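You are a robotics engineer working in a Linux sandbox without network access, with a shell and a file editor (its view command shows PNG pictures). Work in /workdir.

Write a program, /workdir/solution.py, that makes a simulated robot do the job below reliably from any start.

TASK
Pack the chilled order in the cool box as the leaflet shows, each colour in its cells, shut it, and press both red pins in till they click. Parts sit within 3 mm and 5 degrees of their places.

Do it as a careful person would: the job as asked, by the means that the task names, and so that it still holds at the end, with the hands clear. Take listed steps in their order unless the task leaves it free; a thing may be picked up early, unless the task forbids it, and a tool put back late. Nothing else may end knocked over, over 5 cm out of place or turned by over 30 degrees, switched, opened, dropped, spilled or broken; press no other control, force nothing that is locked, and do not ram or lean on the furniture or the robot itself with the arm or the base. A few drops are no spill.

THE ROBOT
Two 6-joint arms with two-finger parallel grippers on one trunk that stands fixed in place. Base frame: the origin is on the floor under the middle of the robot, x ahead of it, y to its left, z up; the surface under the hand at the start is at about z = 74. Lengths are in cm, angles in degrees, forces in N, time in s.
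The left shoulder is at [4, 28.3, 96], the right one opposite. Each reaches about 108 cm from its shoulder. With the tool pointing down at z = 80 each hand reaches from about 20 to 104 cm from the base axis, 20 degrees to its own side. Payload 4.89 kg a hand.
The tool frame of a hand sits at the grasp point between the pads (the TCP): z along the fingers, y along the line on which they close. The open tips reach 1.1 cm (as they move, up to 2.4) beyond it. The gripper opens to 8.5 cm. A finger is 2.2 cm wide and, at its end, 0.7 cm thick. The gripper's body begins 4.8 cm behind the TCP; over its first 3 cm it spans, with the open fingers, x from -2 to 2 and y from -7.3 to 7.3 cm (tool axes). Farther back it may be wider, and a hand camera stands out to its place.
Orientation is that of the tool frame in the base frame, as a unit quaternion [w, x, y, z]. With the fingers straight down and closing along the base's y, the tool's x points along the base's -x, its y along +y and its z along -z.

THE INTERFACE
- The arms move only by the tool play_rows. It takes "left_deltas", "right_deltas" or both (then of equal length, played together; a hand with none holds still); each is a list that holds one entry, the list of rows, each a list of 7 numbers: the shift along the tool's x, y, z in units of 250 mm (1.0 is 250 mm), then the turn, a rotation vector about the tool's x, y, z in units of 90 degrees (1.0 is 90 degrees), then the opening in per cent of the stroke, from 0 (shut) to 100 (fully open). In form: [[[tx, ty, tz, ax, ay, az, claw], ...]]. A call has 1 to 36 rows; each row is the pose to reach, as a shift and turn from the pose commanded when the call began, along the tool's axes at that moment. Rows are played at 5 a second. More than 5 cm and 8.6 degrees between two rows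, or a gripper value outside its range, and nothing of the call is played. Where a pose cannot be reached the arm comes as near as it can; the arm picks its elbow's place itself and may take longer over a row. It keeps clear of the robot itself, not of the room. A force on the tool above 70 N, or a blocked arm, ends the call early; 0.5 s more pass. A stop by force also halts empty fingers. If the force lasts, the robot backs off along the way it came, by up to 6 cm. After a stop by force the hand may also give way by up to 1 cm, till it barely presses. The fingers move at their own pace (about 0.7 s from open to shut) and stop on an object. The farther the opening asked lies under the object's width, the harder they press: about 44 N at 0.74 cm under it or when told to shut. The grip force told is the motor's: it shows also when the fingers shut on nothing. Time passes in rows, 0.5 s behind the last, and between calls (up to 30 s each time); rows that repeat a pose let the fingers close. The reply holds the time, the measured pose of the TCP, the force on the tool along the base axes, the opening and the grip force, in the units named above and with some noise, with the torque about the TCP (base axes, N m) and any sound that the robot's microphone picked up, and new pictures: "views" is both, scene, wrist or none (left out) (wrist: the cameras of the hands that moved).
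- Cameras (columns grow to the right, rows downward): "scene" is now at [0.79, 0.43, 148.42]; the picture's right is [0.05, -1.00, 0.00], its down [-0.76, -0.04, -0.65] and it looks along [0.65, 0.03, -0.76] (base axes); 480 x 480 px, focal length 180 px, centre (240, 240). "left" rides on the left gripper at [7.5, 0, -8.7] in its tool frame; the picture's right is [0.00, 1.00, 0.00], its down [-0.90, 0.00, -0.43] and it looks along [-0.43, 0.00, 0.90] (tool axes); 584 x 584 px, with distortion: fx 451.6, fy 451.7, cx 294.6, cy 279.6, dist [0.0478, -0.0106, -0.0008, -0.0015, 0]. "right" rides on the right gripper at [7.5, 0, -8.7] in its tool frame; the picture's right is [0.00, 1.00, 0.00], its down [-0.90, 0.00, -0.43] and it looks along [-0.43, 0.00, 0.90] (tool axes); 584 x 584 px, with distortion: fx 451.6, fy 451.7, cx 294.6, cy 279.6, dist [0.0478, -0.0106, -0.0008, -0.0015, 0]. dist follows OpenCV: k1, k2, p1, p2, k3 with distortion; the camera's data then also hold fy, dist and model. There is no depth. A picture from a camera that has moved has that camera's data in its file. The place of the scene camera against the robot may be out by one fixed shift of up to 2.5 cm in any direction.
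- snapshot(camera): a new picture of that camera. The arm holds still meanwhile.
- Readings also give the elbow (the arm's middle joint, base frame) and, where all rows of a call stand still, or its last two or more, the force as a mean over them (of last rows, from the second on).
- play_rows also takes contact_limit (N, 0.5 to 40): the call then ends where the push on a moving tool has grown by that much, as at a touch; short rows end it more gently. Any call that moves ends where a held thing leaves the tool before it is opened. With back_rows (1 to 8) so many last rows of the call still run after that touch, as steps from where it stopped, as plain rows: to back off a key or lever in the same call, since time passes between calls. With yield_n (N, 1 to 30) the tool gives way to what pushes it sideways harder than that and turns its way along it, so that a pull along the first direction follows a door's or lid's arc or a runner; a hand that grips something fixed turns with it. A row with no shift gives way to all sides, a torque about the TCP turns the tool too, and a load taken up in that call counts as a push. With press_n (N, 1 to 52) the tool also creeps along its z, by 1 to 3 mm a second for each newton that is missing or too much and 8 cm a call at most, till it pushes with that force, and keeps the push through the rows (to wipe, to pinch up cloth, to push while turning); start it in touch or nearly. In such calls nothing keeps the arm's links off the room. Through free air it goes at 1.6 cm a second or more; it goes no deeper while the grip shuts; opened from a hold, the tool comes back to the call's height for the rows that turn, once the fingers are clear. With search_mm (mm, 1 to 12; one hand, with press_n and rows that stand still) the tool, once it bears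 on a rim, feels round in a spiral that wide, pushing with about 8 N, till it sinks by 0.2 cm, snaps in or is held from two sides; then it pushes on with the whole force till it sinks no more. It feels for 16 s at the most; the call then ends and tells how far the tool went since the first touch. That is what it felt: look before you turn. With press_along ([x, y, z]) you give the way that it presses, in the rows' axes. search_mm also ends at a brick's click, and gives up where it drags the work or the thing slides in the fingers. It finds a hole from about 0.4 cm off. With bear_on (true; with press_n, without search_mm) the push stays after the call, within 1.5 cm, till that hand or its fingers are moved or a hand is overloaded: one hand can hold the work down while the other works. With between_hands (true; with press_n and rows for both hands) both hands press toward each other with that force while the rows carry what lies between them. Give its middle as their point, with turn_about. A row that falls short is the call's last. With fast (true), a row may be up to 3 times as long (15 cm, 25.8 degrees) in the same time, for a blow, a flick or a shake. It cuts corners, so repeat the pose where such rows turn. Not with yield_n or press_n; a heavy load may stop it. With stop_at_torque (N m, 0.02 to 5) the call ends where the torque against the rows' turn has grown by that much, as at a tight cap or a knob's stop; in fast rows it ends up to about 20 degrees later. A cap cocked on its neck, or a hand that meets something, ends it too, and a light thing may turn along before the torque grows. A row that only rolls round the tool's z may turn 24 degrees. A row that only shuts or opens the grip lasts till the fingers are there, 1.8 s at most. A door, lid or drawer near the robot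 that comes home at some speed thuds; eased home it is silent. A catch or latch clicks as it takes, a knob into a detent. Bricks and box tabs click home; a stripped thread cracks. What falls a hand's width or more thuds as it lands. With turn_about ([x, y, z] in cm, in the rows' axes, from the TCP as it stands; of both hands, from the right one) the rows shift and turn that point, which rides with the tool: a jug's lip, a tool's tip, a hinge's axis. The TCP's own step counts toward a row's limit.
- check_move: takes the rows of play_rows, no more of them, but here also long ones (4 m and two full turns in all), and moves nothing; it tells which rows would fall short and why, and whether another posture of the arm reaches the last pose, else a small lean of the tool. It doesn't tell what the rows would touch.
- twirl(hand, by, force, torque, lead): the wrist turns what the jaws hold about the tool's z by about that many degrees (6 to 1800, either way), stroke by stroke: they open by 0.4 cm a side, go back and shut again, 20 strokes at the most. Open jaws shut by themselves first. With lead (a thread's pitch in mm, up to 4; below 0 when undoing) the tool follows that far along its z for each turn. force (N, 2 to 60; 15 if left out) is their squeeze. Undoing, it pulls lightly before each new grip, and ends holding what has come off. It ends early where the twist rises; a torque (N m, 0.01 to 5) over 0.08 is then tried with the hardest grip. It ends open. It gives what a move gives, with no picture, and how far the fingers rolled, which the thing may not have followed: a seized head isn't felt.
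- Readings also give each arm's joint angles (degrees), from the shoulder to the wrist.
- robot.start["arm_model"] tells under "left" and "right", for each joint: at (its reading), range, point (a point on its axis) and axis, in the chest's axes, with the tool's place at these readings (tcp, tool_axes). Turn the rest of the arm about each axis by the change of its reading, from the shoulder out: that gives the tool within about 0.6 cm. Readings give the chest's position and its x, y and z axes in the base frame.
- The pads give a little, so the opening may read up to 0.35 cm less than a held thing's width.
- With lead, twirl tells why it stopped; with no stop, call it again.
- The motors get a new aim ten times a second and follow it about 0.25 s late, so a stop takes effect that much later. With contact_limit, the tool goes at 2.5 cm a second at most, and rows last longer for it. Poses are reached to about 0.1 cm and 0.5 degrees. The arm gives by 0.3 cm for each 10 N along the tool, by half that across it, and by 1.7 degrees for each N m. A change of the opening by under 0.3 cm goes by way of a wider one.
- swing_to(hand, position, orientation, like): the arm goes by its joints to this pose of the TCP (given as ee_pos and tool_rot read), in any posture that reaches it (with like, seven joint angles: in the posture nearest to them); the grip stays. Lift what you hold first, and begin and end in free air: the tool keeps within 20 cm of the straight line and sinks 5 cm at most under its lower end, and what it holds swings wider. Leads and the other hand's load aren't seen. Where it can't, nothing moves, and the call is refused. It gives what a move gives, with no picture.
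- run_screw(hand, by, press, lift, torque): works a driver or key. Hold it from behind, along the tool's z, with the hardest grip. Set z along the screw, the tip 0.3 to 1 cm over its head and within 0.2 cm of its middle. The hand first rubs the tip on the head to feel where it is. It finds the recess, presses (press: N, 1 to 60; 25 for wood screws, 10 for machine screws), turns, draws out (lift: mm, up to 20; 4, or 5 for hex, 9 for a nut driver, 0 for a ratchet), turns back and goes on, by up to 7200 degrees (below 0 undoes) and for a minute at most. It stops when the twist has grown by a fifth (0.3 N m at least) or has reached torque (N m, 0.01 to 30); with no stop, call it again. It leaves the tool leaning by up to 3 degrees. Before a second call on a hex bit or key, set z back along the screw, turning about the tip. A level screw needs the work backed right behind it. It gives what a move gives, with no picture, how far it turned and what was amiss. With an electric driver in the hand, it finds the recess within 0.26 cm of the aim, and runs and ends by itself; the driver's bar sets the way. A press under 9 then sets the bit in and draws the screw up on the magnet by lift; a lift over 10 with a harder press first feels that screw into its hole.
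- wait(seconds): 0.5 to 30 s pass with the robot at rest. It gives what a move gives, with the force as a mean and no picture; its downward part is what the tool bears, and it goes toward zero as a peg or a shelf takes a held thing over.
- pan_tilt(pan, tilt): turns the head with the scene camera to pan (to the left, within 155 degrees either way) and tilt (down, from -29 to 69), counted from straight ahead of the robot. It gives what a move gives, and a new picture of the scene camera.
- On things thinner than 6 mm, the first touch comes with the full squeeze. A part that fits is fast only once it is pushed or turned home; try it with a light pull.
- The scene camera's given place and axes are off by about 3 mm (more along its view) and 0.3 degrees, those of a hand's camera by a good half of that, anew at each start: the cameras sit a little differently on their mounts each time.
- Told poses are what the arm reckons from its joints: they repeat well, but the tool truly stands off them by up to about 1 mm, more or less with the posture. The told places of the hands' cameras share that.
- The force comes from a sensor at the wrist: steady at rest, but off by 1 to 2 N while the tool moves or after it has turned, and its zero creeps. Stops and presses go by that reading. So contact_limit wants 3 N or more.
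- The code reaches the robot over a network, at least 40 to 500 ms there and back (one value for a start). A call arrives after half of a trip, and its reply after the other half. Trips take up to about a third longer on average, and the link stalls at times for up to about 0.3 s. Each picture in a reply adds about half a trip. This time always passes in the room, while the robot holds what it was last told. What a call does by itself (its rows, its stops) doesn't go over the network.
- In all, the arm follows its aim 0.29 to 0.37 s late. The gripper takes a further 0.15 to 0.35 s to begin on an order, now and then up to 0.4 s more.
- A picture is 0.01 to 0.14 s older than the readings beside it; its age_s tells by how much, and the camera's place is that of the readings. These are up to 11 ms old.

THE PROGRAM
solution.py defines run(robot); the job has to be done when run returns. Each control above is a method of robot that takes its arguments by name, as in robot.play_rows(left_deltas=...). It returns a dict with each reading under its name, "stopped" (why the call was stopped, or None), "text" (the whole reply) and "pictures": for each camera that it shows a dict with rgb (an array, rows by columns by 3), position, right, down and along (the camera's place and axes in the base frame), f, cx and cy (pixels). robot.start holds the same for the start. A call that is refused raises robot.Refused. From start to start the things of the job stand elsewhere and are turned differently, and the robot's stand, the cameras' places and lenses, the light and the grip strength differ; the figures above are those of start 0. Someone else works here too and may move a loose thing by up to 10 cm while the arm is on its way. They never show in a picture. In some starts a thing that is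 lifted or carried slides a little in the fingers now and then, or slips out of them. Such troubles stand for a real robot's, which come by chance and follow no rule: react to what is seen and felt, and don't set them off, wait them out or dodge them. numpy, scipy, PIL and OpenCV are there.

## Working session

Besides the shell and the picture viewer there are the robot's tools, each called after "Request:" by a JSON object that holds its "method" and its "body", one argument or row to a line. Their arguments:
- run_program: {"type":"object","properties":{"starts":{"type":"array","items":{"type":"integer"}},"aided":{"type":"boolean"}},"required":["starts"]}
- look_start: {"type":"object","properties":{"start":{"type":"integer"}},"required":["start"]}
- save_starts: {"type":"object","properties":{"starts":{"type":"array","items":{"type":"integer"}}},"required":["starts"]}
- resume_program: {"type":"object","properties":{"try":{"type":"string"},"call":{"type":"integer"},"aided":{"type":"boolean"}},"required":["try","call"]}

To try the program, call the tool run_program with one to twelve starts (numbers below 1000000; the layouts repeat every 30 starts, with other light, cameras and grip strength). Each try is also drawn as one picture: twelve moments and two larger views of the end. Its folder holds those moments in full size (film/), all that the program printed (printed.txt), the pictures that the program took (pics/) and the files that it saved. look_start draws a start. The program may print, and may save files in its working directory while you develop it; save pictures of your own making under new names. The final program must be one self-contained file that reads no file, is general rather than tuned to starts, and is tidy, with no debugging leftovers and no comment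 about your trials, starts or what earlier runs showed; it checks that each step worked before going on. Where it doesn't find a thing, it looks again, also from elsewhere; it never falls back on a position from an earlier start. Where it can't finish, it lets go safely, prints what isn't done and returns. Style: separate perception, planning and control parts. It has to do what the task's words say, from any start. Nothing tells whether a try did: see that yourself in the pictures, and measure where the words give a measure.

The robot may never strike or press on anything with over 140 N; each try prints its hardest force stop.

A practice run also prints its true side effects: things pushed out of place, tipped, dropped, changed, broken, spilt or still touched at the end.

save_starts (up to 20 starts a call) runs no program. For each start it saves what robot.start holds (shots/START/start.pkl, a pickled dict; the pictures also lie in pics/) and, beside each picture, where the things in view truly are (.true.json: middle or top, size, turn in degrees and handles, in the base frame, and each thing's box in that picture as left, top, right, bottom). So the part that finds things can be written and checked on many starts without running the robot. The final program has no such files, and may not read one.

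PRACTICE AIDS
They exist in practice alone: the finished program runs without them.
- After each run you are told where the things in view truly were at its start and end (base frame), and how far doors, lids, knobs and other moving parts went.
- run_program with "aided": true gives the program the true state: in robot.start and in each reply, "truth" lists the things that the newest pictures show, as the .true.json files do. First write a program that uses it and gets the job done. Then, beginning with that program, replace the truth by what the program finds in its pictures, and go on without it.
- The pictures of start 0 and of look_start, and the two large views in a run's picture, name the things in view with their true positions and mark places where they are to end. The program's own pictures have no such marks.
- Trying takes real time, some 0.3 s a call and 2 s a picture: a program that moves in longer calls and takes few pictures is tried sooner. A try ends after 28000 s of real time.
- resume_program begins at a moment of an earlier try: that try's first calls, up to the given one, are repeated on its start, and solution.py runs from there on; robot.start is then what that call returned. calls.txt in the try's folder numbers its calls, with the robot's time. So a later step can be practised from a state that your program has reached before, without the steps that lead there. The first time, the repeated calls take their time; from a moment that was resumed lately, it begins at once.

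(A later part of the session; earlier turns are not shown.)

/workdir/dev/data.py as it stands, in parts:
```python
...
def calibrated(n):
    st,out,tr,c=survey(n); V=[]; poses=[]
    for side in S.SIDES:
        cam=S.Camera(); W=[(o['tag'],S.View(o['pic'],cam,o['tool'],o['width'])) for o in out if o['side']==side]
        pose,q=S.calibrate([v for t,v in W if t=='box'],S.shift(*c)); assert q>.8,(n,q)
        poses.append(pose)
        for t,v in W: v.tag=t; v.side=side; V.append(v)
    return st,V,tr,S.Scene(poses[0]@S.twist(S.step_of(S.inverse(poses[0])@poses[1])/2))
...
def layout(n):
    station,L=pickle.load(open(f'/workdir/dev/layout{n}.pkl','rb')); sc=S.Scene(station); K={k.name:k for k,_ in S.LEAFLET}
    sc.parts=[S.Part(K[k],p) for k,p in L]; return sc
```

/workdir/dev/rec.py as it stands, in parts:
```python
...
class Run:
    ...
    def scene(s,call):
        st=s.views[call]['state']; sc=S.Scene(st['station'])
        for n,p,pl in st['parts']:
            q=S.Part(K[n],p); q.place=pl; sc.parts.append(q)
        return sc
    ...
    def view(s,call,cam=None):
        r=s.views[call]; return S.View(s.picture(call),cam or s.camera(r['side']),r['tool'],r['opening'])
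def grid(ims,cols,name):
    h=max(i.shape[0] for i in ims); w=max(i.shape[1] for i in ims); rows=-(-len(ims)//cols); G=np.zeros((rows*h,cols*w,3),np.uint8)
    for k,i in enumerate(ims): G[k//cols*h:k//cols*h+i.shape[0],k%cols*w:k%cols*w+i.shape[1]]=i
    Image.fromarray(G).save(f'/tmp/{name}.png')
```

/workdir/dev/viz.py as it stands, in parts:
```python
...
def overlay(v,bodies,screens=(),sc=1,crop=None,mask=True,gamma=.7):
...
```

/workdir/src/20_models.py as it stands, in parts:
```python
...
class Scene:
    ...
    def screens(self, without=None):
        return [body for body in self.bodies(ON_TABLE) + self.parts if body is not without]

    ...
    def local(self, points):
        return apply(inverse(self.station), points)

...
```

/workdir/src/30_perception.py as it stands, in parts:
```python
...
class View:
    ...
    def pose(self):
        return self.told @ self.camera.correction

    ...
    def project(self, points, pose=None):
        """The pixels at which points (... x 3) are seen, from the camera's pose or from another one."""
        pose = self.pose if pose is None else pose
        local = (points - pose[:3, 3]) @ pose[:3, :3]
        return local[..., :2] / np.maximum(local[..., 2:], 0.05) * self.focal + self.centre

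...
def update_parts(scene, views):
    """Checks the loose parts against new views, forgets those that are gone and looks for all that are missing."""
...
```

```bash
cd /workdir && cat src/60_job.py && cat dev/hook.py dev/x_strip.py dev/resume.py dev/rec.py
```

```text
# ======================================================================================
# The job
# ======================================================================================

# Looks as (point in the station frame, distance, heading of the hand).
BOX_LOOKS = {"left": [((0, 0, 82), 28, heading) for heading in (0, -70, -140, 70)],
             "right": [((0, -5, 82), 28, heading) for heading in (30, 100, 160, -40)]}
TABLE_LOOKS = {"left": [((x, y, BOARD_Z), 42, heading) for x, y, heading in (
                   (-27, 8, 0), (-24, 36, 0), (-4, 32, 0), (-10, 28, -80), (-28, 14, -80))],
               "right": [((x, y, BOARD_Z), 42, heading) for x, y, heading in (
                   (-4, -42, -80), (12, -36, -10), (-4, -46, -20), (-26, -42, -10), (-28, -14, 0), (-8, -26, 0),
                   (4, -32, 80), (-20, -28, 80))]}
MOST_MOVES, MOST_SETBACKS = 70, 8               # in all, and in a row without a part getting packed


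class Packer:
    """Does the job, step by step."""

    def __init__(self, robot):
        self.robot = robot
        self.arms = {side: Arm(robot, side) for side in SIDES}
        self.scene = Scene(self.find_station())
        self.planner = Planner(self.scene)

    # ---- getting about

    def go(self, arm, joints, look=False):
        other = self.arms[opposite(arm.side)]
        arm.follow(self.planner.route(arm.side, arm.joints, joints, arm.spread, arm_balls(other.side, other.joints), arm.load), look)

    def park(self, arm):
        if np.abs(arm.joints - PARKED[arm.side]).max() > 3.0:
            arm.opening = STROKE
            self.go(arm, PARKED[arm.side])

    def travel(self, arm, tool):
        """Takes the hand to a pose above the things on the table and returns the view from there."""
        self.park(self.arms[opposite(arm.side)])
        self.go(arm, arm_joints(arm.side, tool), look=True)
        return arm.view()

    def way_out(self, arm, tool, opening, load=None, without=None):
        way = self.planner.way_out(arm.side, tool, opening, load, without)
        if way is None:
            raise Trouble(f"the {arm.side} hand has no room")
        return way

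    def withdraw(self, arm):
        """Raises the hand from wherever it is until it can travel freely."""
        poses = lifted(arm.side, arm.tool, np.arange(0.0, 30.0))
        free = np.flatnonzero(self.planner.gaps(arm.side, poses, arm.spread, self.planner.transit_bodies(), arm.load) > 1.0)
        if len(free) and free[0] > 0:
            arm.follow(poses[1:free[0] + 1])

    # ---- looking

    def look(self, arm, point, distance, like, avoid=()):
        """A list with a view of the point, which is empty if the hand cannot get one."""
        tool = self.planner.viewpoint(arm.side, point, distance, like, avoid)
        arm.opening = STROKE
        return [] if tool is None else [self.travel(arm, tool)]

    def looks(self, arm, listed, turned=0):
        return [view for point, distance, heading in listed for view in self.look(
            arm, apply(self.scene.station, [point])[0], distance, turn("z", heading + turned) @ POINTING_DOWN)]

    def find_station(self):
        picture = self.robot.start["pictures"]["scene"]
        for pan, tilt in ((0, 45), (-20, 40), (20, 40), (0, 30)):
            station, share = locate_station(View(picture, Camera()))
            if share > 0.5:
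                return station
            picture = self.robot.pan_tilt(pan=pan, tilt=tilt)["pictures"]["scene"]
        raise Trouble("the cool box is not to be seen")

    def find_box(self, arm):
        for heading in (0, -40, 40, 0):
            for view in self.looks(arm, [((-3, 0, 82), 34, heading)]):
                self.scene.station, confirmed = locate_box(view, self.scene.station)
                if confirmed > 0.85:
                    return
        raise Trouble("the cool box is not to be made out")

    def calibrate(self, arm):
        views = []
        for turned in (0, 30, -30):
            views += self.looks(arm, BOX_LOOKS[arm.side], turned)
            if len(views) > 2:
                station, confirmed = calibrate(views, self.scene.station)
                if confirmed > 0.8:
                    return station, views
        raise Trouble(f"the {arm.side} hand's camera does not agree with itself")

    def prepare(self):
        """Finds the box, tunes both hands' cameras on it and finds all the parts."""
        left, right = self.arms.values()
        self.park(right)
        self.find_box(left)
        stations, views = [], []
        for arm in (left, right):
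            station, box_views = self.calibrate(arm)
            stations.append(station)
            views += box_views + self.looks(arm, TABLE_LOOKS[arm.side])
        self.scene.station = twist(np.mean([step_of(station) for station in stations], axis=0))
        self.survey(views)

    def survey(self, views):
        """Brings the parts up to date from the views, and looks all over the table as long as any are missing."""
        update_parts(self.scene, views)
        for turned, side in product((40, -40), ("right", "left")):
            if any(self.scene.missing(kind) for kind, _ in LEAFLET):
                views = views + self.looks(self.arms[side], TABLE_LOOKS[side], turned)
                update_parts(self.scene, views)

    def look_around(self, arm, point):
        """Looks anew at the things around a point."""
        views = []
        for _ in range(3):
            views += self.look(arm, point, 38, arm.tool, [point - view.eye for view in views])
        self.survey(views)

    # ---- handling

    def aim_at(self, part, views):
        """Measures the part anew. It is trouble if it is not where the plan has it."""
        pose = measure_part(self.scene, part, views)
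        if pose is None:
            raise Trouble(f"the {part.kind.name} is not where it was")
        change = np.linalg.norm(apply(pose, part.shape.corners) - apply(part.pose, part.shape.corners), axis=1).max()
        part.pose = pose
        if change > 0.7:
            raise Trouble(f"the {part.kind.name} has moved")

    def pick(self, move):
        arm, part, load = self.arms[move.side], move.part, move.load
        arm.opening = opening = self.planner.opening(arm.side, move.grasp, load.grip, part)
        _, top = self.way_out(arm, move.grasp, arm.opening, None, part)
        views = [self.travel(arm, top)]
        self.aim_at(part, views)
        arm.glide(moved(move.grasp, STANDOFF * UP), look=True)
        self.aim_at(part, views + [arm.view()])
        corner, top = self.way_out(arm, move.grasp, load.grip.width, load, part)
        if arm.feel(moved(move.grasp, STANDOFF * UP), move.grasp, 0.5):
            raise Trouble(f"the fingers met something on the way to the {part.kind.name}")
        arm.set_fingers(0.0)
        if not -0.6 < arm.width - load.grip.width < 0.3:
            arm.set_fingers(opening)
            raise Trouble(f"the fingers did not close on the {part.kind.name}")
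        self.scene.parts.remove(part)
        arm.load = load
        arm.glide(corner, top, spacing=1.2)

    def hover(self, move):
        """Carries the load to just over its target. Returns the tool's pose at the target, and the one to leave by."""
        arm, scene, load = self.arms[move.side], self.scene, self.arms[move.side].load
        _, top = self.way_out(arm, move.target @ inverse(load.in_hand), arm.spread, load)
        view = self.travel(arm, top)
        in_hand = measure_load(view, load.kind, load.grip, load.in_hand, move.part.tilt)
        if in_hand is not None:
            arm.load = Load(load.kind, load.grip, in_hand)
        tool = move.target @ inverse(arm.load.in_hand)
        landmark = scene.landmark(load.kind, move.target)
        if landmark is not None:
            if in_hand is None:
                raise Trouble(f"the {load.kind.name} has turned in the fingers")
            tool = measure_landmark(scene, view, landmark, Body(load.kind.shape, arm.tool @ in_hand)) @ tool
        corner = moved(tool, upright_rise(scene, load.kind, move.target) * UP)
        arm.glide(at_height(corner, max(corner[2, 3], top[2, 3] - 1.0)), corner)
        return tool, top

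    def place(self, move):
        """Puts the load down at its target and checks that a packed part sits right."""
        arm, kind = self.arms[move.side], move.part.kind
        for _ in range(3):
            tool, top = self.hover(move)
            if self.scene.landmark(kind, move.target) is None:
                arm.sink(tool[2, 3] - 2.0, TOUCH)
                break
            if arm.insert(tool, firmly=kind in (BROWN, YELLOW, LID)):
                break
            self.withdraw(arm)
        else:
            raise Trouble(f"the {kind.name} did not go down into its place")
        part = self.release(arm, move.target)
        arm.glide(moved(arm.tool, STANDOFF * UP), top, look=move.place is not None)
        if move.place is not None and not is_seated(self.scene, part, [arm.view()]):
            raise Trouble(f"the {kind.name} does not sit right")
        part.place = move.place

    def release(self, arm, pose):
        part = Part(arm.load.kind, pose)
        arm.set_fingers(self.planner.opening(arm.side, arm.tool, arm.load.grip, part))
        arm.load = None
        self.scene.parts.append(part)
        return part

    def free_hand(self, arm):
        """Raises the hand after something went wrong; what it still holds is set down out of the way."""
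        if arm.load is not None:
            arm.set_fingers(0.0)
            if arm.width < arm.load.grip.width / 2:
                arm.load = None
        self.withdraw(arm)
        if arm.load is not None:
            self.place(self.planner.move_aside(arm.side, arm.load))

    def recover(self, arm):
        point = arm.tool[:3, 3] * (1, 1, 0) + BOARD_Z * UP
        self.free_hand(arm)
        self.look_around(arm, point)

    # ---- the steps of the job

    def pack(self):
        """Brings the parts into their places in the leaflet's order."""
        setbacks = 0
        for _ in range(MOST_MOVES):
            kind = self.scene.next_kind()
            if kind is None:
                return
            move = self.planner.next_move(kind)
            try:
                self.pick(move)
                self.place(move)
                setbacks *= move.place is None
            except Trouble as trouble:
                setbacks += 1
                if setbacks == MOST_SETBACKS:
                    raise
                print(f"Looking again, as {trouble}.")
                self.recover(self.arms[move.side])
        raise Trouble("the parts keep getting out of place")

    def press(self, pin):
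        """Presses a pin home with shut fingers."""
        side, tool = self.planner.press_pose(pin)
        arm, home = self.arms[side], tool[2, 3] - PIN_TRAVEL
        arm.opening = 0.0
        _, top = self.way_out(arm, tool, 0.0, None, pin)
        self.travel(arm, top)
        for beyond in (0.8, 1.3):
            arm.glide(moved(tool, UP))
            lowest, heard = arm.push(home - beyond)
            if "snap" in heard or "click" in heard:
                break
        arm.glide(top)
        if abs(lowest - home) > 0.25:
            raise Trouble("a pin did not click home")
        pin.pose = moved(pin.pose, -PIN_TRAVEL * UP)

    def finish(self):
        for arm in self.arms.values():
            self.free_hand(arm)
        for arm in self.arms.values():
            self.park(arm)


def run(robot):
    packer = Packer(robot)
    try:
        packer.prepare()
        packer.pack()
        for pin in [part for part in packer.scene.parts if part.kind is PIN]:
            packer.press(pin)
    except Trouble as trouble:
        print(f"Not done: {trouble}.")
    packer.finish()
# ---- dev logging
import pickle as _pk, time as _t, traceback as _tb, sys as _sys
np.set_printoptions(precision=2,suppress=True,linewidth=200)
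class _L:
    calls=0; t=0; f=None; recs=[]; packer=None; depth=0; states={}
def _log(*a):
    if _L.f is None: _L.f=open('log.txt','w')
    print('[%d %.0f]'%(_L.calls,_L.t),*a,file=_L.f,flush=True)
class _R:
    def __init__(s,r): s._r=r; s.start=r.start; s.Refused=r.Refused
    def __getattr__(s,n):
        f=getattr(s._r,n)
        def g(**k):
            _L.calls+=1; r=f(**k); _L.t=r.get('t',_L.t) or _L.t
            for p in (r.get('pictures') or {}).values(): p['call']=_L.calls
            if r.get('truth') is not None and r.get('pictures'): _L.recs.append(dict(tag='truth',call=_L.calls,truth=r['truth']))
            extra=[l for l in r.get('text','').split('\n') if l and not l.startswith(('t:','left','right','chest','head','stopped'))]
            if extra and not getattr(_L,'keys',0): _L.keys=1; _log({a:b for a,b in r.items() if not a.startswith(('left','right','chest','head','text','pictures','truth'))})
            if n=='play_rows':
                side='left' if 'left_deltas' in k else 'right'; o={a:b for a,b in k.items() if 'deltas' not in a and a!='views'}
                if o or r['stopped'] or extra:
                    _log('   .',side[0],len(k[side+'_deltas'][0]),o,np.array(r[side+'_ee_pos']),'F',np.array(r[side+'_contact_force']),'M',np.array(r[side+'_ft_torque']),'w',r[side+'_grip_width'],r[side+'_grasp_force'],
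                         (r['stopped'] or '').replace('the force on the tool changed by as much as was asked; the commanded pose now lies on the row\'s line, as far along as the tool got','TOUCH'),*extra)
            return r
        return g
def _d(a,b):
    s=step_of(inverse(a)@b); return 'd(%.2f %.2f %.2f|%.1f %.1f %.1f)'%(*s[:3],*np.degrees(s[3:]))
def _state():
    p=_L.packer
    return dict(station=p.scene.station,parts=[(q.kind.name,q.pose,q.place) for q in p.scene.parts],
        arms={s:dict(correction=a.camera.correction,cast=a.camera.cast,opening=a.opening,
                     load=a.load and (a.load.kind.name,a.load.kind.grips.index(a.load.grip),a.load.in_hand)) for s,a in p.arms.items()})
_vi=View.__init__
def _vinit(s,picture,camera,tool=None,opening=STROKE):
    _vi(s,picture,camera,tool,opening); s.call=picture.get('call',0)
    if tool is not None:
        side=next(k for k,a in _L.packer.arms.items() if a.camera is camera)
        _L.recs.append(dict(tag='view',call=s.call,side=side,tool=tool,opening=opening,state=_state(),by=[f.name for f in _tb.extract_stack()[-7:-1]]))
View.__init__=_vinit
_fe=fit_edges
def fit_edges(views,body,*a,**k):
    pose,q=_fe(views,body,*a,**k); by=_sys._getframe(1).f_code.co_name
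    if by.startswith(('measure','is_')) and by!='measure_load':
        P=k.get('pivot'); P=shift(*body.middle) if P is None else P
        _log('  ',by,'q%.2f'%q,_d(P,pose@inverse(body.pose)@P))
    return pose,q
def _wrap(cls,name,fmt=None):
    f=getattr(cls,name)
    def g(s,*a,**k):
        if fmt: _log(name,fmt(s,*a,**k))
        try: return f(s,*a,**k)
        except Trouble as e:
            if not hasattr(e,'logged'): e.logged=1; _log('TROUBLE',name,e)
            raise
    setattr(cls,name,g)
def _mv(s,m):
    U=m.target@inverse(m.load.in_hand)
    return f"{m.part.kind.name} {m.side} at{s.scene.local([m.part.middle])[0]} tilt{m.part.tilt:.0f} grip{m.part.kind.grips.index(m.load.grip)} slant{angle_between(m.grasp[:3,2],-UP):.0f}/{angle_between(U[:3,2],-UP):.0f} -> {m.place} {s.scene.local([m.target[:3,3]])[0]}"
def _pick(s,m):
    _L.recs.append(dict(tag='pick',call=_L.calls,state=_state())); return _mv(s,m)
_wrap(Packer,'pick',_pick); _wrap(Packer,'place',lambda s,m:'w%.2f'%s.arms[m.side].width); _wrap(Packer,'recover',lambda s,m:''); _wrap(Packer,'press',lambda s,k:k.pose[:3,3]); _wrap(Packer,'prepare')
_ml=measure_load
def measure_load(view,kind,grip,in_hand,turned):
    r=_ml(view,kind,grip,in_hand,turned)
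    if r is None: _log('   load NONE')
    else: A,B=view.tool@in_hand,view.tool@r; _log('   load foot',B[:3,3]-A[:3,3],'angle %.1f'%np.degrees(np.linalg.norm(step_of(inverse(A)@B)[3:])))
    return r
_wrap(Arm,'insert',lambda s,t,firmly:'to %s from %s'%(t[:3,3],s.tool[:3,3]))
_up=update_parts
def update_parts(scene,views,*a,**k):
    t=_t.process_time(); old=list(scene.parts); _up(scene,views,*a,**k)
    _log('update',len(views),'views %.1fs'%(_t.process_time()-t),'missing',[kd.name for kd,_ in LEAFLET if scene.missing(kd)],
         'gone',[(p.kind.name,scene.local([p.middle])[0]) for p in old if p not in scene.parts],'new',[(p.kind.name,scene.local([p.middle])[0],round(p.tilt)) for p in scene.parts if p not in old and old])
_pi=Packer.__init__
def _pinit(s,robot):
    _L.packer=s; _pi(s,robot)
Packer.__init__=_pinit
_run=run
def run(robot):
    try: _run(_R(robot))
    except Exception: _log(_tb.format_exc()); print(_tb.format_exc()[-600:])
    _log('END'); _pk.dump(_L.recs,open('recs.pkl','wb'))
def tilt_way(entry,half=6.62):
    """part poses; entry = pose with its bottom edge at the wall tops"""
    P=[]; corner=shift(half); sway=lambda k:np.sin(2*np.pi*k/6)
    for k in range(18): P.append(shift(-.2,.12*sway(k),.25-.7*k/17)@corner@turn('y',4.)@inverse(corner))
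    for k in range(3): P.append(shift(-.2+.1*(k+1),0,-.45)@corner@turn('y',4.)@inverse(corner))
    for k in range(18): P.append(shift(.1,0,-.45)@corner@turn('z',1.0*sway(k))@turn('y',4.*(1-k/17))@inverse(corner))
    P+= [shift(.05,0,-.6),shift(0,0,-.8)]
    return entry@np.array(P)
def test(p):
    m=p.planner.next_move(BROWN); p.pick(m); arm=p.arms[m.side]
    tool,top=p.hover(m); ih=arm.load.in_hand; seat=tool@ih; E=WALL_Z-FLOOR_Z
    rng=np.random.default_rng(1); errs=[(0,0,0,0),(.12,0,0,0),(-.12,0,0,0),(0,.1,0,0),(0,-.1,0,0),(0,0,.7,0),(.1,.08,-.5,.15),(-.1,-.08,.5,-.15),(.1,-.08,-.5,-.15),(-.1,.08,.5,.15)]
    def level():
        t=seat@shift(0,1.,E)@inverse(ih); arm.glide(moved(t,1.5*UP)); arm.sink(t[2,3]-1.5,14.,.15); z=arm.tool[2,3]-t[2,3]; arm.glide(moved(t,1.5*UP)); return z
    for strat in ('tilt','search4'):
        for e in errs:
            dz=level(); s=moved(seat@shift(e[0],e[1],e[3])@turn('z',e[2]),0*UP); t=s@inverse(ih); h=tool[2,3]
            arm.glide(moved(t,(E+1.5)*UP)); t0=_L.t
            if strat=='tilt':
                W=tilt_way(s@shift(z=E))@inverse(ih); arm.glide(moved(W[0],.6*UP)); arm.play(W[:21]); _log('    A',arm.force,arm.reply[arm.side+'_ft_torque']); arm.play(W[21:]); _log('    B',arm.force,arm.reply[arm.side+'_ft_torque'])
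                arm.feel(at_height(t,arm.tool[2,3]),at_height(t,h-.9),.25,FIRM)
            else:
                arm.glide(moved(t,(E+.4)*UP)); 
                if arm.feel(moved(t,(E+.4)*UP),moved(t,(E-.6)*UP),.06,3.): arm.play([arm.tool]*3,press_n=4.,search_mm=2.5,press_along=(-UP@arm.tool[:3,:3]).tolist())
                if arm.tool[2,3]<h+E-.55: arm.sink(h-.9,FIRM)
            print(strat,e,'level %.2f'%dz,'end',step_of(inverse(seat)@arm.tool@ih)[:3].round(2),'t%.0f'%(_L.t-t0))
            arm.glide(at_height(arm.tool,h+E+1.5),spacing=1.)
"""python3 dev/resume.py RUN CALL SCRIPT : solution.py = sol + hook + state at CALL + dev/SCRIPT.py (defines test(packer))."""
import sys,pickle,subprocess,numpy as np
run,call,script=sys.argv[1],int(sys.argv[2]),sys.argv[3]
subprocess.run(['python3','/workdir/build.py','hook'])
recs=pickle.load(open(f'/workdir/runs/{run}/recs.pkl','rb'))
r=[r for r in recs if 'state' in r and r['call']<=call][-1]; print('state from',r['tag'],r['call'])
def plain(x):
    if isinstance(x,np.ndarray): return x.tolist()
    if isinstance(x,dict): return {k:plain(v) for k,v in x.items()}
    if isinstance(x,(list,tuple)): return [plain(v) for v in x]
    return x.item() if isinstance(x,np.generic) else x
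s=open('/workdir/solution.py').read()+f'''
_STATE={plain(r['state'])!r}
def _restore(robot):
    K={{k.name:k for k,_ in LEAFLET}}; p=Packer.__new__(Packer); _L.packer=p; p.robot=robot; p.arms={{s:Arm(robot,s) for s in SIDES}}
    p.scene=Scene(np.array(_STATE['station'])); p.planner=Planner(p.scene)
    for n,pose,pl in _STATE['parts']:
        q=Part(K[n],np.array(pose)); q.place=pl; p.scene.parts.append(q)
    for s,a in _STATE['arms'].items():
        arm=p.arms[s]; arm.camera.correction=np.array(a['correction']); arm.camera.cast=np.array(a['cast']); arm.opening=a['opening']
        if a['load']: k=K[a['load'][0]]; arm.load=Load(k,k.grips[a['load'][1]],np.array(a['load'][2]))
    return p
def _run(robot): test(_restore(robot))
'''+open(f'/workdir/dev/{script}.py').read()
open('/workdir/solution.py','w').write(s)
from viz import *; import pickle,json,glob
from PIL import Image
K={k.name:k for k,_ in S.LEAFLET}
class Run:
    def __init__(s,name):
        s.dir=glob.glob(f'/workdir/runs/{name}')[0]; s.recs=pickle.load(open(s.dir+'/recs.pkl','rb'))
        s.views={r['call']:r for r in s.recs if r['tag']=='view'}
        files=sorted([f for f in glob.glob(s.dir+'/pics/*.png') if 'scene' not in f and '/000_' not in f],key=lambda f:int(f.split('/')[-1].split('_')[0]))
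        P={f:np.array(json.load(open(f[:-3]+'json'))['position']) for f in files}; s.files={}; s.cams={}; k=0
        for c,r in s.views.items():
            want=(r['tool']@S.CAMERA_MOUNT)[:3,3]
            while np.linalg.norm(P[files[k]]-want)>.8: k+=1
            s.files[c]=files[k][:-4]; k+=1
        s.truth={r['call']:r['truth'] for r in s.recs if r['tag']=='truth'}
    def scene(s,call):
        st=s.views[call]['state']; sc=S.Scene(st['station'])
        for n,p,pl in st['parts']:
            q=S.Part(K[n],p); q.place=pl; sc.parts.append(q)
        return sc
    def arm(s,call): r=s.views[call]; return r['state']['arms'][r['side']]
    def load(s,call):
        l=s.arm(call)['load']
        return l and S.Load(K[l[0]],K[l[0]].grips[l[1]],l[2])
    def camera(s,side):
        if '008_' in s.dir:
            if side not in s.cams:
                s.cams[side]=c=S.Camera(); S.calibrate([s.view(k,c) for k,r in s.views.items() if r['side']==side and 'calibrate' in r['by']],s.views[max(s.views)]['state']['station'])
            return s.cams[side]
        a=s.views[max(s.views)]['state']['arms'][side]; c=S.Camera(); c.correction=a['correction']; c.cast=a['cast']; return c
    def picture(s,call):
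        b=s.files[call]; p=json.load(open(b+'.json')); p['rgb']=np.array(Image.open(b+'.png').convert('RGB')); return p
    def view(s,call,cam=None):
        r=s.views[call]; return S.View(s.picture(call),cam or s.camera(r['side']),r['tool'],r['opening'])
def grid(ims,cols,name):
    h=max(i.shape[0] for i in ims); w=max(i.shape[1] for i in ims); rows=-(-len(ims)//cols); G=np.zeros((rows*h,cols*w,3),np.uint8)
    for k,i in enumerate(ims): G[k//cols*h:k//cols*h+i.shape[0],k%cols*w:k%cols*w+i.shape[1]]=i
    Image.fromarray(G).save(f'/tmp/{name}.png')
```

```bash
cd /workdir; cat build.py dev/env.sh dev/t_find.py dev/t_plan.py dev/t_why.py dev/data.py dev/viz.py dev/sub.py dev/mock.py; ls runs tmp shots
```

```text
import glob,sys
s=''.join(open(f).read() for f in sorted(glob.glob('/workdir/src/*.py')))
open('/workdir/dev/sol.py','w').write(s)
for extra in sys.argv[1:]: s+='\n\n'+open(f'/workdir/dev/{extra}.py').read()
open('/workdir/solution.py','w').write(s)
export OMP_NUM_THREADS=1 OPENBLAS_NUM_THREADS=1
from viz import *; from data import *; import time
for n in [int(a) for a in sys.argv[1:]]:
    st,V,tr,sc=calibrated(n); t0=time.time()
    S.update_parts(sc,V); parts=sc.parts
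    for k,_ in S.LEAFLET:
        if sc.missing(k): print(n,'MISSING',k.name)
    errs=[]
    for t in tr:
        k=kind_of(t); c=[p for p in parts if p.kind is k]
        if not c: continue
        p=min(c,key=lambda p:np.linalg.norm(p.middle-t['centre'])); e=p.middle-t['centre']; errs.append(e)
        if np.linalg.norm(e)>.3 or abs(p.tilt-t['tilt'])>3: print(n,'OFF',t['name'],t['centre'],t['tilt'],e,round(p.tilt))
    print(n,'t%.0f'%(time.time()-t0),'mean',np.mean(errs,0),'sd',np.std(errs,0),'pins',[(round(p.tilt),round(p.middle[2],2)) for p in parts if p.kind is S.PIN and p.tilt>20])
    pickle.dump((sc.station,[(p.kind.name,p.pose) for p in parts]),open(f'/workdir/dev/layout{n}.pkl','wb'))
from viz import *; from data import *; import time
def describe(sc,m):
    T=m.part.pose@S.inverse(m.load.in_hand); U=m.target@S.inverse(m.load.in_hand)
    return f"{m.part.kind.name[:4]}{'' if m.part.tilt<20 else '_'}{m.side[0].upper()}{m.part.kind.grips.index(m.load.grip)}:{S.angle_between(T[:3,2],-S.UP):.0f}/{S.angle_between(U[:3,2],-S.UP):.0f}{'' if m.place is not None else '>>'+('up' if m.target[2,2]>.9 else 'lie')}"
_cc=S.cheapest_chain
def cc(*a):
    r=_cc(*a); S.Planner.cost=r[1]; return r
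S.cheapest_chain=cc
def simulate(sc,tag):
    P=S.Planner(sc); log=[]; t=time.time(); nm=0
    for kind,goals in S.LEAFLET:
        k=0
        while sc.open_places(kind):
            k+=1
            try:
                if k>12: raise S.Trouble('loop')
                m=P.next_move(kind)
                o=S.arm_balls(S.opposite(m.side),S.PARKED[S.opposite(m.side)]); w=m.load.grip.width
                a=P.way_out(m.side,m.part.pose@S.inverse(m.load.in_hand),w,m.load,m.part)[1]; b=P.way_out(m.side,m.target@S.inverse(m.load.in_hand),w,m.load,m.part)[1]
                P.route(m.side,S.arm_joints(m.side,a),S.arm_joints(m.side,b),w,o,m.load,m.part)
            except S.Trouble as e:
                log.append(f'!!{e}')
                for g,pose in sc.open_places(kind).items():
                    p=[p for p in sc.parts if p.kind is kind and not p.packed][0]; log.append(f'{sc.local([p.middle])[0]} {p.pose[:3,2]}'); p.pose=pose; p.place=g
                break
            nm+=1
            if P.cost>5.5 or m.place is None: log.append(describe(sc,m)+'(%.1f)'%P.cost)
            m.part.pose=m.target; m.part.place=m.place
    print(tag,sc.station[:2,3].round(),nm,'t%.0f'%(time.time()-t),*log,flush=True)
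if __name__=='__main__':
    for n in map(int,sys.argv[1:]): simulate(layout(n),n)
from t_plan import *
def name(sc,b):
    if isinstance(b,S.Part): return b.kind.name[:4]
    for k,v in dict(trunk=S.TRUNK.shape,table=S.TABLE,board=S.BOARD,box=S.BOX,leaf=S.LEAFLET_STAND,rack=S.ROOM[0],back=S.ROOM[1],side=S.ROOM[2],shelf=S.ROOM[3],clut=S.CLUTTER).items():
        if b.shape is v: return k
    return 'fit'
def why(sc,p,leans,grips=None):
  P=S.Planner(sc); T=p.pose@S.grip_frames(p.kind)
  for g,grip in enumerate(p.kind.grips):
   if grips and g not in grips: continue
   for side in S.SIDES:
    out=[]
    for l in leans:
      li=int(np.argmin(abs(S.LEANS-l))); t=T[g,li]; ok=(abs(t[:,2,1])<.2)&(S.angle_between(t[:,:3,2],-S.UP)<91)&np.isin(S.SPINS,grip.spins or S.SPINS)
      for tool in t[ok]:
        if np.isnan(S.arm_joints(side,tool)[0]): out.append(f'{l}:ik'); continue
        G=[(P.gaps(side,tool[None],grip.width+.6,[b])[0],name(sc,b)) for b in sc.obstacles()]; w=min(G)
        out.append(f'{l}:{w[1]}{w[0]:.1f}'+('' if w[0]<.05 or P.way_out(side,tool,grip.width+.6,S.Load(p.kind,grip,S.inverse(tool)@p.pose),p) else 'X'))
    print(g,side,*out)
if __name__=='__main__':
  n,nm=int(sys.argv[1]),sys.argv[2]; sc=layout(n)
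  for kind,goals in S.LEAFLET:
    if kind.name.startswith(nm): break
    for g,pose in sc.open_places(kind).items():
        p=[p for p in sc.parts if p.kind is kind and not p.packed][0]; p.pose=pose; p.place=g
  for p in sc.parts:
    if p.kind is kind and p.tilt>20 and p.middle[1]<0: why(sc,p,[-120,-105,-90,-75,-60,-45,45,60,75,90,105,120])
import sys,glob,pickle,json; sys.path.insert(0,'/workdir/dev')
import numpy as np
def survey(n):
    st,out=pickle.load(open(glob.glob(f'/workdir/runs/00[67]_start{n}/survey.pkl')[0],'rb'))
    tr=json.load(open(f'/workdir/shots/{n}/pics/000_scene.true.json'))['things']
    t=[x for x in tr if 'brown' in x['name']][0]['centre']
    return st,out,tr,np.array([t[0]+14,t[1]-8.5,0])
import sol as S
KIND={'carrot':S.CARROT,'kale':S.KALE,'beet':S.BEET,'temper':S.LOGGER,'ice':S.ICE,'brown':S.BROWN,'yellow':S.YELLOW,'cool box lid':S.LID}
def kind_of(t): return next(k for n,k in KIND.items() if t['name'].startswith(n))
def calibrated(n):
    st,out,tr,c=survey(n); V=[]; poses=[]
    for side in S.SIDES:
        cam=S.Camera(); W=[(o['tag'],S.View(o['pic'],cam,o['tool'],o['width'])) for o in out if o['side']==side]
        pose,q=S.calibrate([v for t,v in W if t=='box'],S.shift(*c)); assert q>.8,(n,q)
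        poses.append(pose)
        for t,v in W: v.tag=t; v.side=side; V.append(v)
    return st,V,tr,S.Scene(poses[0]@S.twist(S.step_of(S.inverse(poses[0])@poses[1])/2))
def balance(V,sc):
    for side in S.SIDES:
        W=[v for v in V if v.side==side and v.tag=='box']; P=S.apply(sc.station,[(x,y,S.RIM_Z) for x in(-7.6,7.6) for y in np.linspace(-10,10,20)])
        W[0].camera.cast=np.median(np.vstack([S.chroma(v.lookup(v.image,v.project(P)))[v.lookup(v.clear,v.project(P))>0] for v in W]),0)
def layout(n):
    station,L=pickle.load(open(f'/workdir/dev/layout{n}.pkl','rb')); sc=S.Scene(station); K={k.name:k for k,_ in S.LEAFLET}
    sc.parts=[S.Part(K[k],p) for k,p in L]; return sc
import sys; sys.path.insert(0,'/workdir/dev')
import numpy as np, cv2, sol as S
from geo import save
np.set_printoptions(precision=2,suppress=True,linewidth=170)
def overlay(v,bodies,screens=(),sc=1,crop=None,mask=True,gamma=.7):
    im=(255*(v.image.clip(0,255)/255.)**gamma).astype(np.uint8)
    if sc!=1: im=cv2.resize(im,None,fx=sc,fy=sc,interpolation=cv2.INTER_CUBIC if sc>1 else cv2.INTER_AREA)
    if mask:
        cs,_=cv2.findContours(v.clear,cv2.RETR_LIST,cv2.CHAIN_APPROX_SIMPLE); cv2.drawContours(im,[((c+.5)*sc).astype(np.int32) for c in cs],-1,(0,255,255),1)
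    U=[]
    for b in bodies:
        p,_,_=S.visible_edges(v,b,[s for s in screens if s is not b]); uv=v.project(S.apply(b.pose,p)); U.append(uv)
        for u,w in (uv+.5)*sc-.5: cv2.circle(im,(int(round(u)),int(round(w))),1 if sc>1.4 else 0,(255,0,255),-1)
    if crop:
        c=v.project(bodies[0].middle)*sc; im=cv2.getRectSubPix(im,(crop,crop),(float(c[0]),float(c[1])))
    return im[::-1,::-1].copy() if v.tool is not None else im
COL=dict(white=(255,255,255),mat=(30,40,110),wood=(220,190,140),brown=(130,80,30),ice=(0,170,255),yellow=(230,230,0),orange=(255,120,0),red=(255,0,0),green=(0,170,0),purple=(170,0,170),dark=(0,0,0),hole=(0,0,0),unseen=(110,110,110))
def lab(l,sc=1): 
    im=np.array([COL[t] for t in S.TONES],np.uint8)[l][::-1,::-1]
    return cv2.resize(im,None,fx=sc,fy=sc,interpolation=cv2.INTER_NEAREST)
def sub(p,*pairs):
    p='/workdir/'+p; s=open(p).read()
    for a,b in pairs:
        assert s.count(a)>=1,(p,a); s=s.replace(a,b)
    open(p,'w').write(s)
def cut(p,start,end,new):
    p='/workdir/'+p; s=open(p).read(); i=s.index(start); j=s.index(end,i) if end else len(s)
    open(p,'w').write(s[:i]+new+s[j:])
"""Kinematic mock robot (no pictures) for offline tests of planning."""
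import sys; sys.path.insert(0,'/workdir/dev')
import numpy as np, pickle, copy
from scipy.spatial.transform import Rotation as Rot
import sol as S
class Mock:
    def __init__(s,n):
        s.start=pickle.load(open(f'/workdir/shots/{n}/start.pkl','rb'))
        import json,glob
        tr={}
        s.start['truth']=json.load(open(f'/workdir/shots/{n}/pics/000_scene.true.json'))['things']
        s.r=copy.copy(s.start); s.rows=0; s.calls=0
    def play_rows(s,**k):
        s.calls+=1
        for side in('left','right'):
            if side+'_deltas' in k:
                w,x,y,z=s.r[side+'_tool_rot']; T=S.shift(*s.r[side+'_ee_pos']); T[:3,:3]=Rot.from_quat([x,y,z,w]).as_matrix()
                rows=k[side+'_deltas'][0]; s.rows+=len(rows); r=np.array(rows[-1])
                T=T@S.twist(np.r_[r[:3]*25,r[3:6]*np.pi/2]); q=Rot.from_matrix(T[:3,:3]).as_quat()
                s.r=copy.copy(s.r); s.r[side+'_ee_pos']=T[:3,3]; s.r[side+'_tool_rot']=np.roll(q,1); s.r[side+'_joint angles']=np.insert(S.arm_joints(side,T),2,0)
        s.r['stopped']=None
        return s.r
runs:
002_start1
003_start0
004_start0
005_start0
006_start0
006_start1
006_start10
006_start11
006_start2
006_start3
006_start4
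006_start5
006_start6
006_start7
006_start8
006_start9
007_start12
007_start13
007_start14
007_start15
007_start16
007_start17
007_start18
007_start19
008_start0
008_start1
008_start2
008_start4
009_start0
009_start1
009_start2
009_start5
010_start10
010_start11
010_start12
010_start3
010_start6
010_start7
010_start8
010_start9
011_start3

shots:
0
1
10
11
12
13
14
15
16
17
18
19
2
3
4
5
6
7
8
9

tmp:
boxfit.pkl
calR.pkl
m.png
m2.png
s4
src_010
```

```bash
cd /workdir && . dev/env.sh && python3 build.py && cp dev/sol.py /tmp/sol_a.py && cd dev && (timeout 570 python3 t_find.py 0 1 2 3 4 5 6 7 8 9 > /tmp/f0.txt 2>&1 & timeout 570 python3 t_find.py 10 11 12 13 14 15 16 17 18 19 > /tmp/f1.txt 2>&1; wait); cat /tmp/f0.txt /tmp/f1.txt
```

```text
0 t55 mean [-0.02 -0.04 -0.01] sd [0.08 0.07 0.05] pins [(63, np.float64(75.74))]
1 t11 mean [ 0.03  0.04 -0.02] sd [0.04 0.03 0.04] pins []
2 t31 mean [-0.03  0.05 -0.02] sd [0.02 0.03 0.05] pins []
3 t33 mean [-0.08 -0.08 -0.05] sd [0.05 0.04 0.03] pins []
4 t22 mean [ 0.01 -0.    0.02] sd [0.04 0.04 0.03] pins []
5 t53 mean [-0.03  0.02 -0.04] sd [0.04 0.04 0.04] pins []
6 t32 mean [ 0.06  0.05 -0.05] sd [0.04 0.02 0.04] pins []
7 t23 mean [ 0.02 -0.   -0.  ] sd [0.05 0.02 0.02] pins [(90, np.float64(76.22))]
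8 t37 mean [-0.02 -0.   -0.01] sd [0.05 0.03 0.03] pins []
9 t40 mean [ 0.04  0.03 -0.04] sd [0.04 0.06 0.03] pins []
10 t49 mean [ 0.02  0.01 -0.06] sd [0.07 0.05 0.05] pins []
11 t9 mean [ 0.01  0.04 -0.05] sd [0.02 0.02 0.03] pins []
12 t30 mean [ 0.02  0.05 -0.03] sd [0.04 0.03 0.04] pins [(90, np.float64(74.98))]
13 t7 mean [ 0.    0.1  -0.03] sd [0.03 0.04 0.03] pins []
14 t10 mean [-0.02  0.04 -0.06] sd [0.02 0.03 0.04] pins []
15 t23 mean [-0.    0.01  0.03] sd [0.03 0.06 0.03] pins []
16 t44 mean [-0.01  0.01 -0.05] sd [0.04 0.04 0.04] pins []
17 t19 mean [-0.05  0.16 -0.08] sd [0.02 0.03 0.06] pins []
18 t31 mean [-0.02  0.07 -0.09] sd [0.03 0.03 0.06] pins []
19 t7 mean [ 0.06  0.09 -0.01] sd [0.02 0.02 0.04] pins []
```

```bash
cd /workdir/dev && . ./env.sh && cat > t_x.py <<'E'
from rec import *; from data import *
n=0
st,V,tr,sc=calibrated(n); sc2=layout(n)
ims=[]
for p in sc2.parts:
    if p.kind is S.PIN:
        print(sc2.local([p.middle]),p.tilt,p.pose[:3,2])
        if p.tilt>20:
            W=[v for v in V if np.all(np.abs(v.project(p.middle)/v.size-.5)<.45)]
            for v in W[:8]: ims.append(overlay(v,[p],sc2.screens(p),sc=3,crop=260,mask=False))
grid(ims,4,'x')
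E
python3 t_x.py
```

```text
[[ -3.04 -43.66  75.73]] 62.63890294705103 [0.08 0.88 0.46]
[[-24.52 -43.56  76.01]] 0.017070008325253037 [ 0. -0.  1.]
```

View /tmp/x.png

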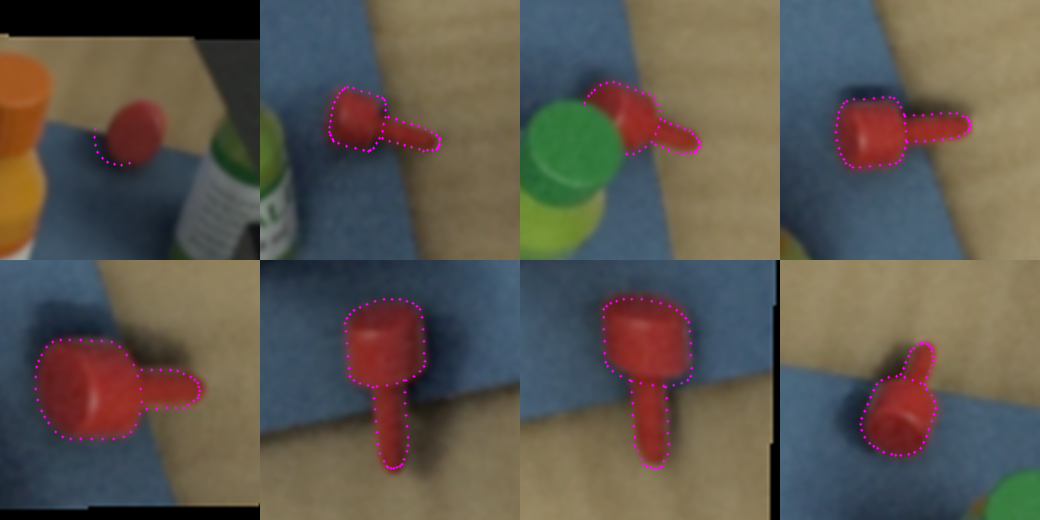

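```bash
cd /workdir/dev && . ./env.sh && cat > t_x.py <<'E'
from rec import *; import time
R=Run('010_start7')
print([ (c,r['by'][-3:]) for c,r in R.views.items() if 55<c<70])
V=[R.view(c) for c in (63,64,65)]
sc=R.scene(63); old=list(sc.parts); t=time.time()
S.update_parts(sc,V); print(time.time()-t)
new=[p for p in sc.parts if p not in old]
for p in new: print(p.kind.name,p.middle,p.tilt,p.pose[:3,:3])
print([ (t['name'],t['centre'],t['tilt']) for t in R.truth[65] if 'yellow' in t['name']])
grid([overlay(v,new,sc.screens(),sc=1.5,crop=400,mask=False) for v in V],3,'x')
E
python3 t_x.py
```

```text
[(57, ['pick', 'travel', 'view']), (58, ['g', 'pick', 'view']), (63, ['look', 'travel', 'view']), (64, ['look', 'travel', 'view']), (65, ['look', 'travel', 'view']), (66, ['pick', 'travel', 'view']), (67, ['look', 'travel', 'view']), (68, ['look', 'travel', 'view']), (69, ['look', 'travel', 'view'])]
1.6121349334716797
yellow strip [52.67  4.06 76.49] 89.443027953655 [[-0.    0.01  1.  ]
 [-1.   -0.01 -0.  ]
 [ 0.01 -1.    0.01]]
[('yellow grid strip', [55.4, 4.0, 77.7], 1), ('yellow grid strip', [52.7, 4.0, 76.5], 90)]
```

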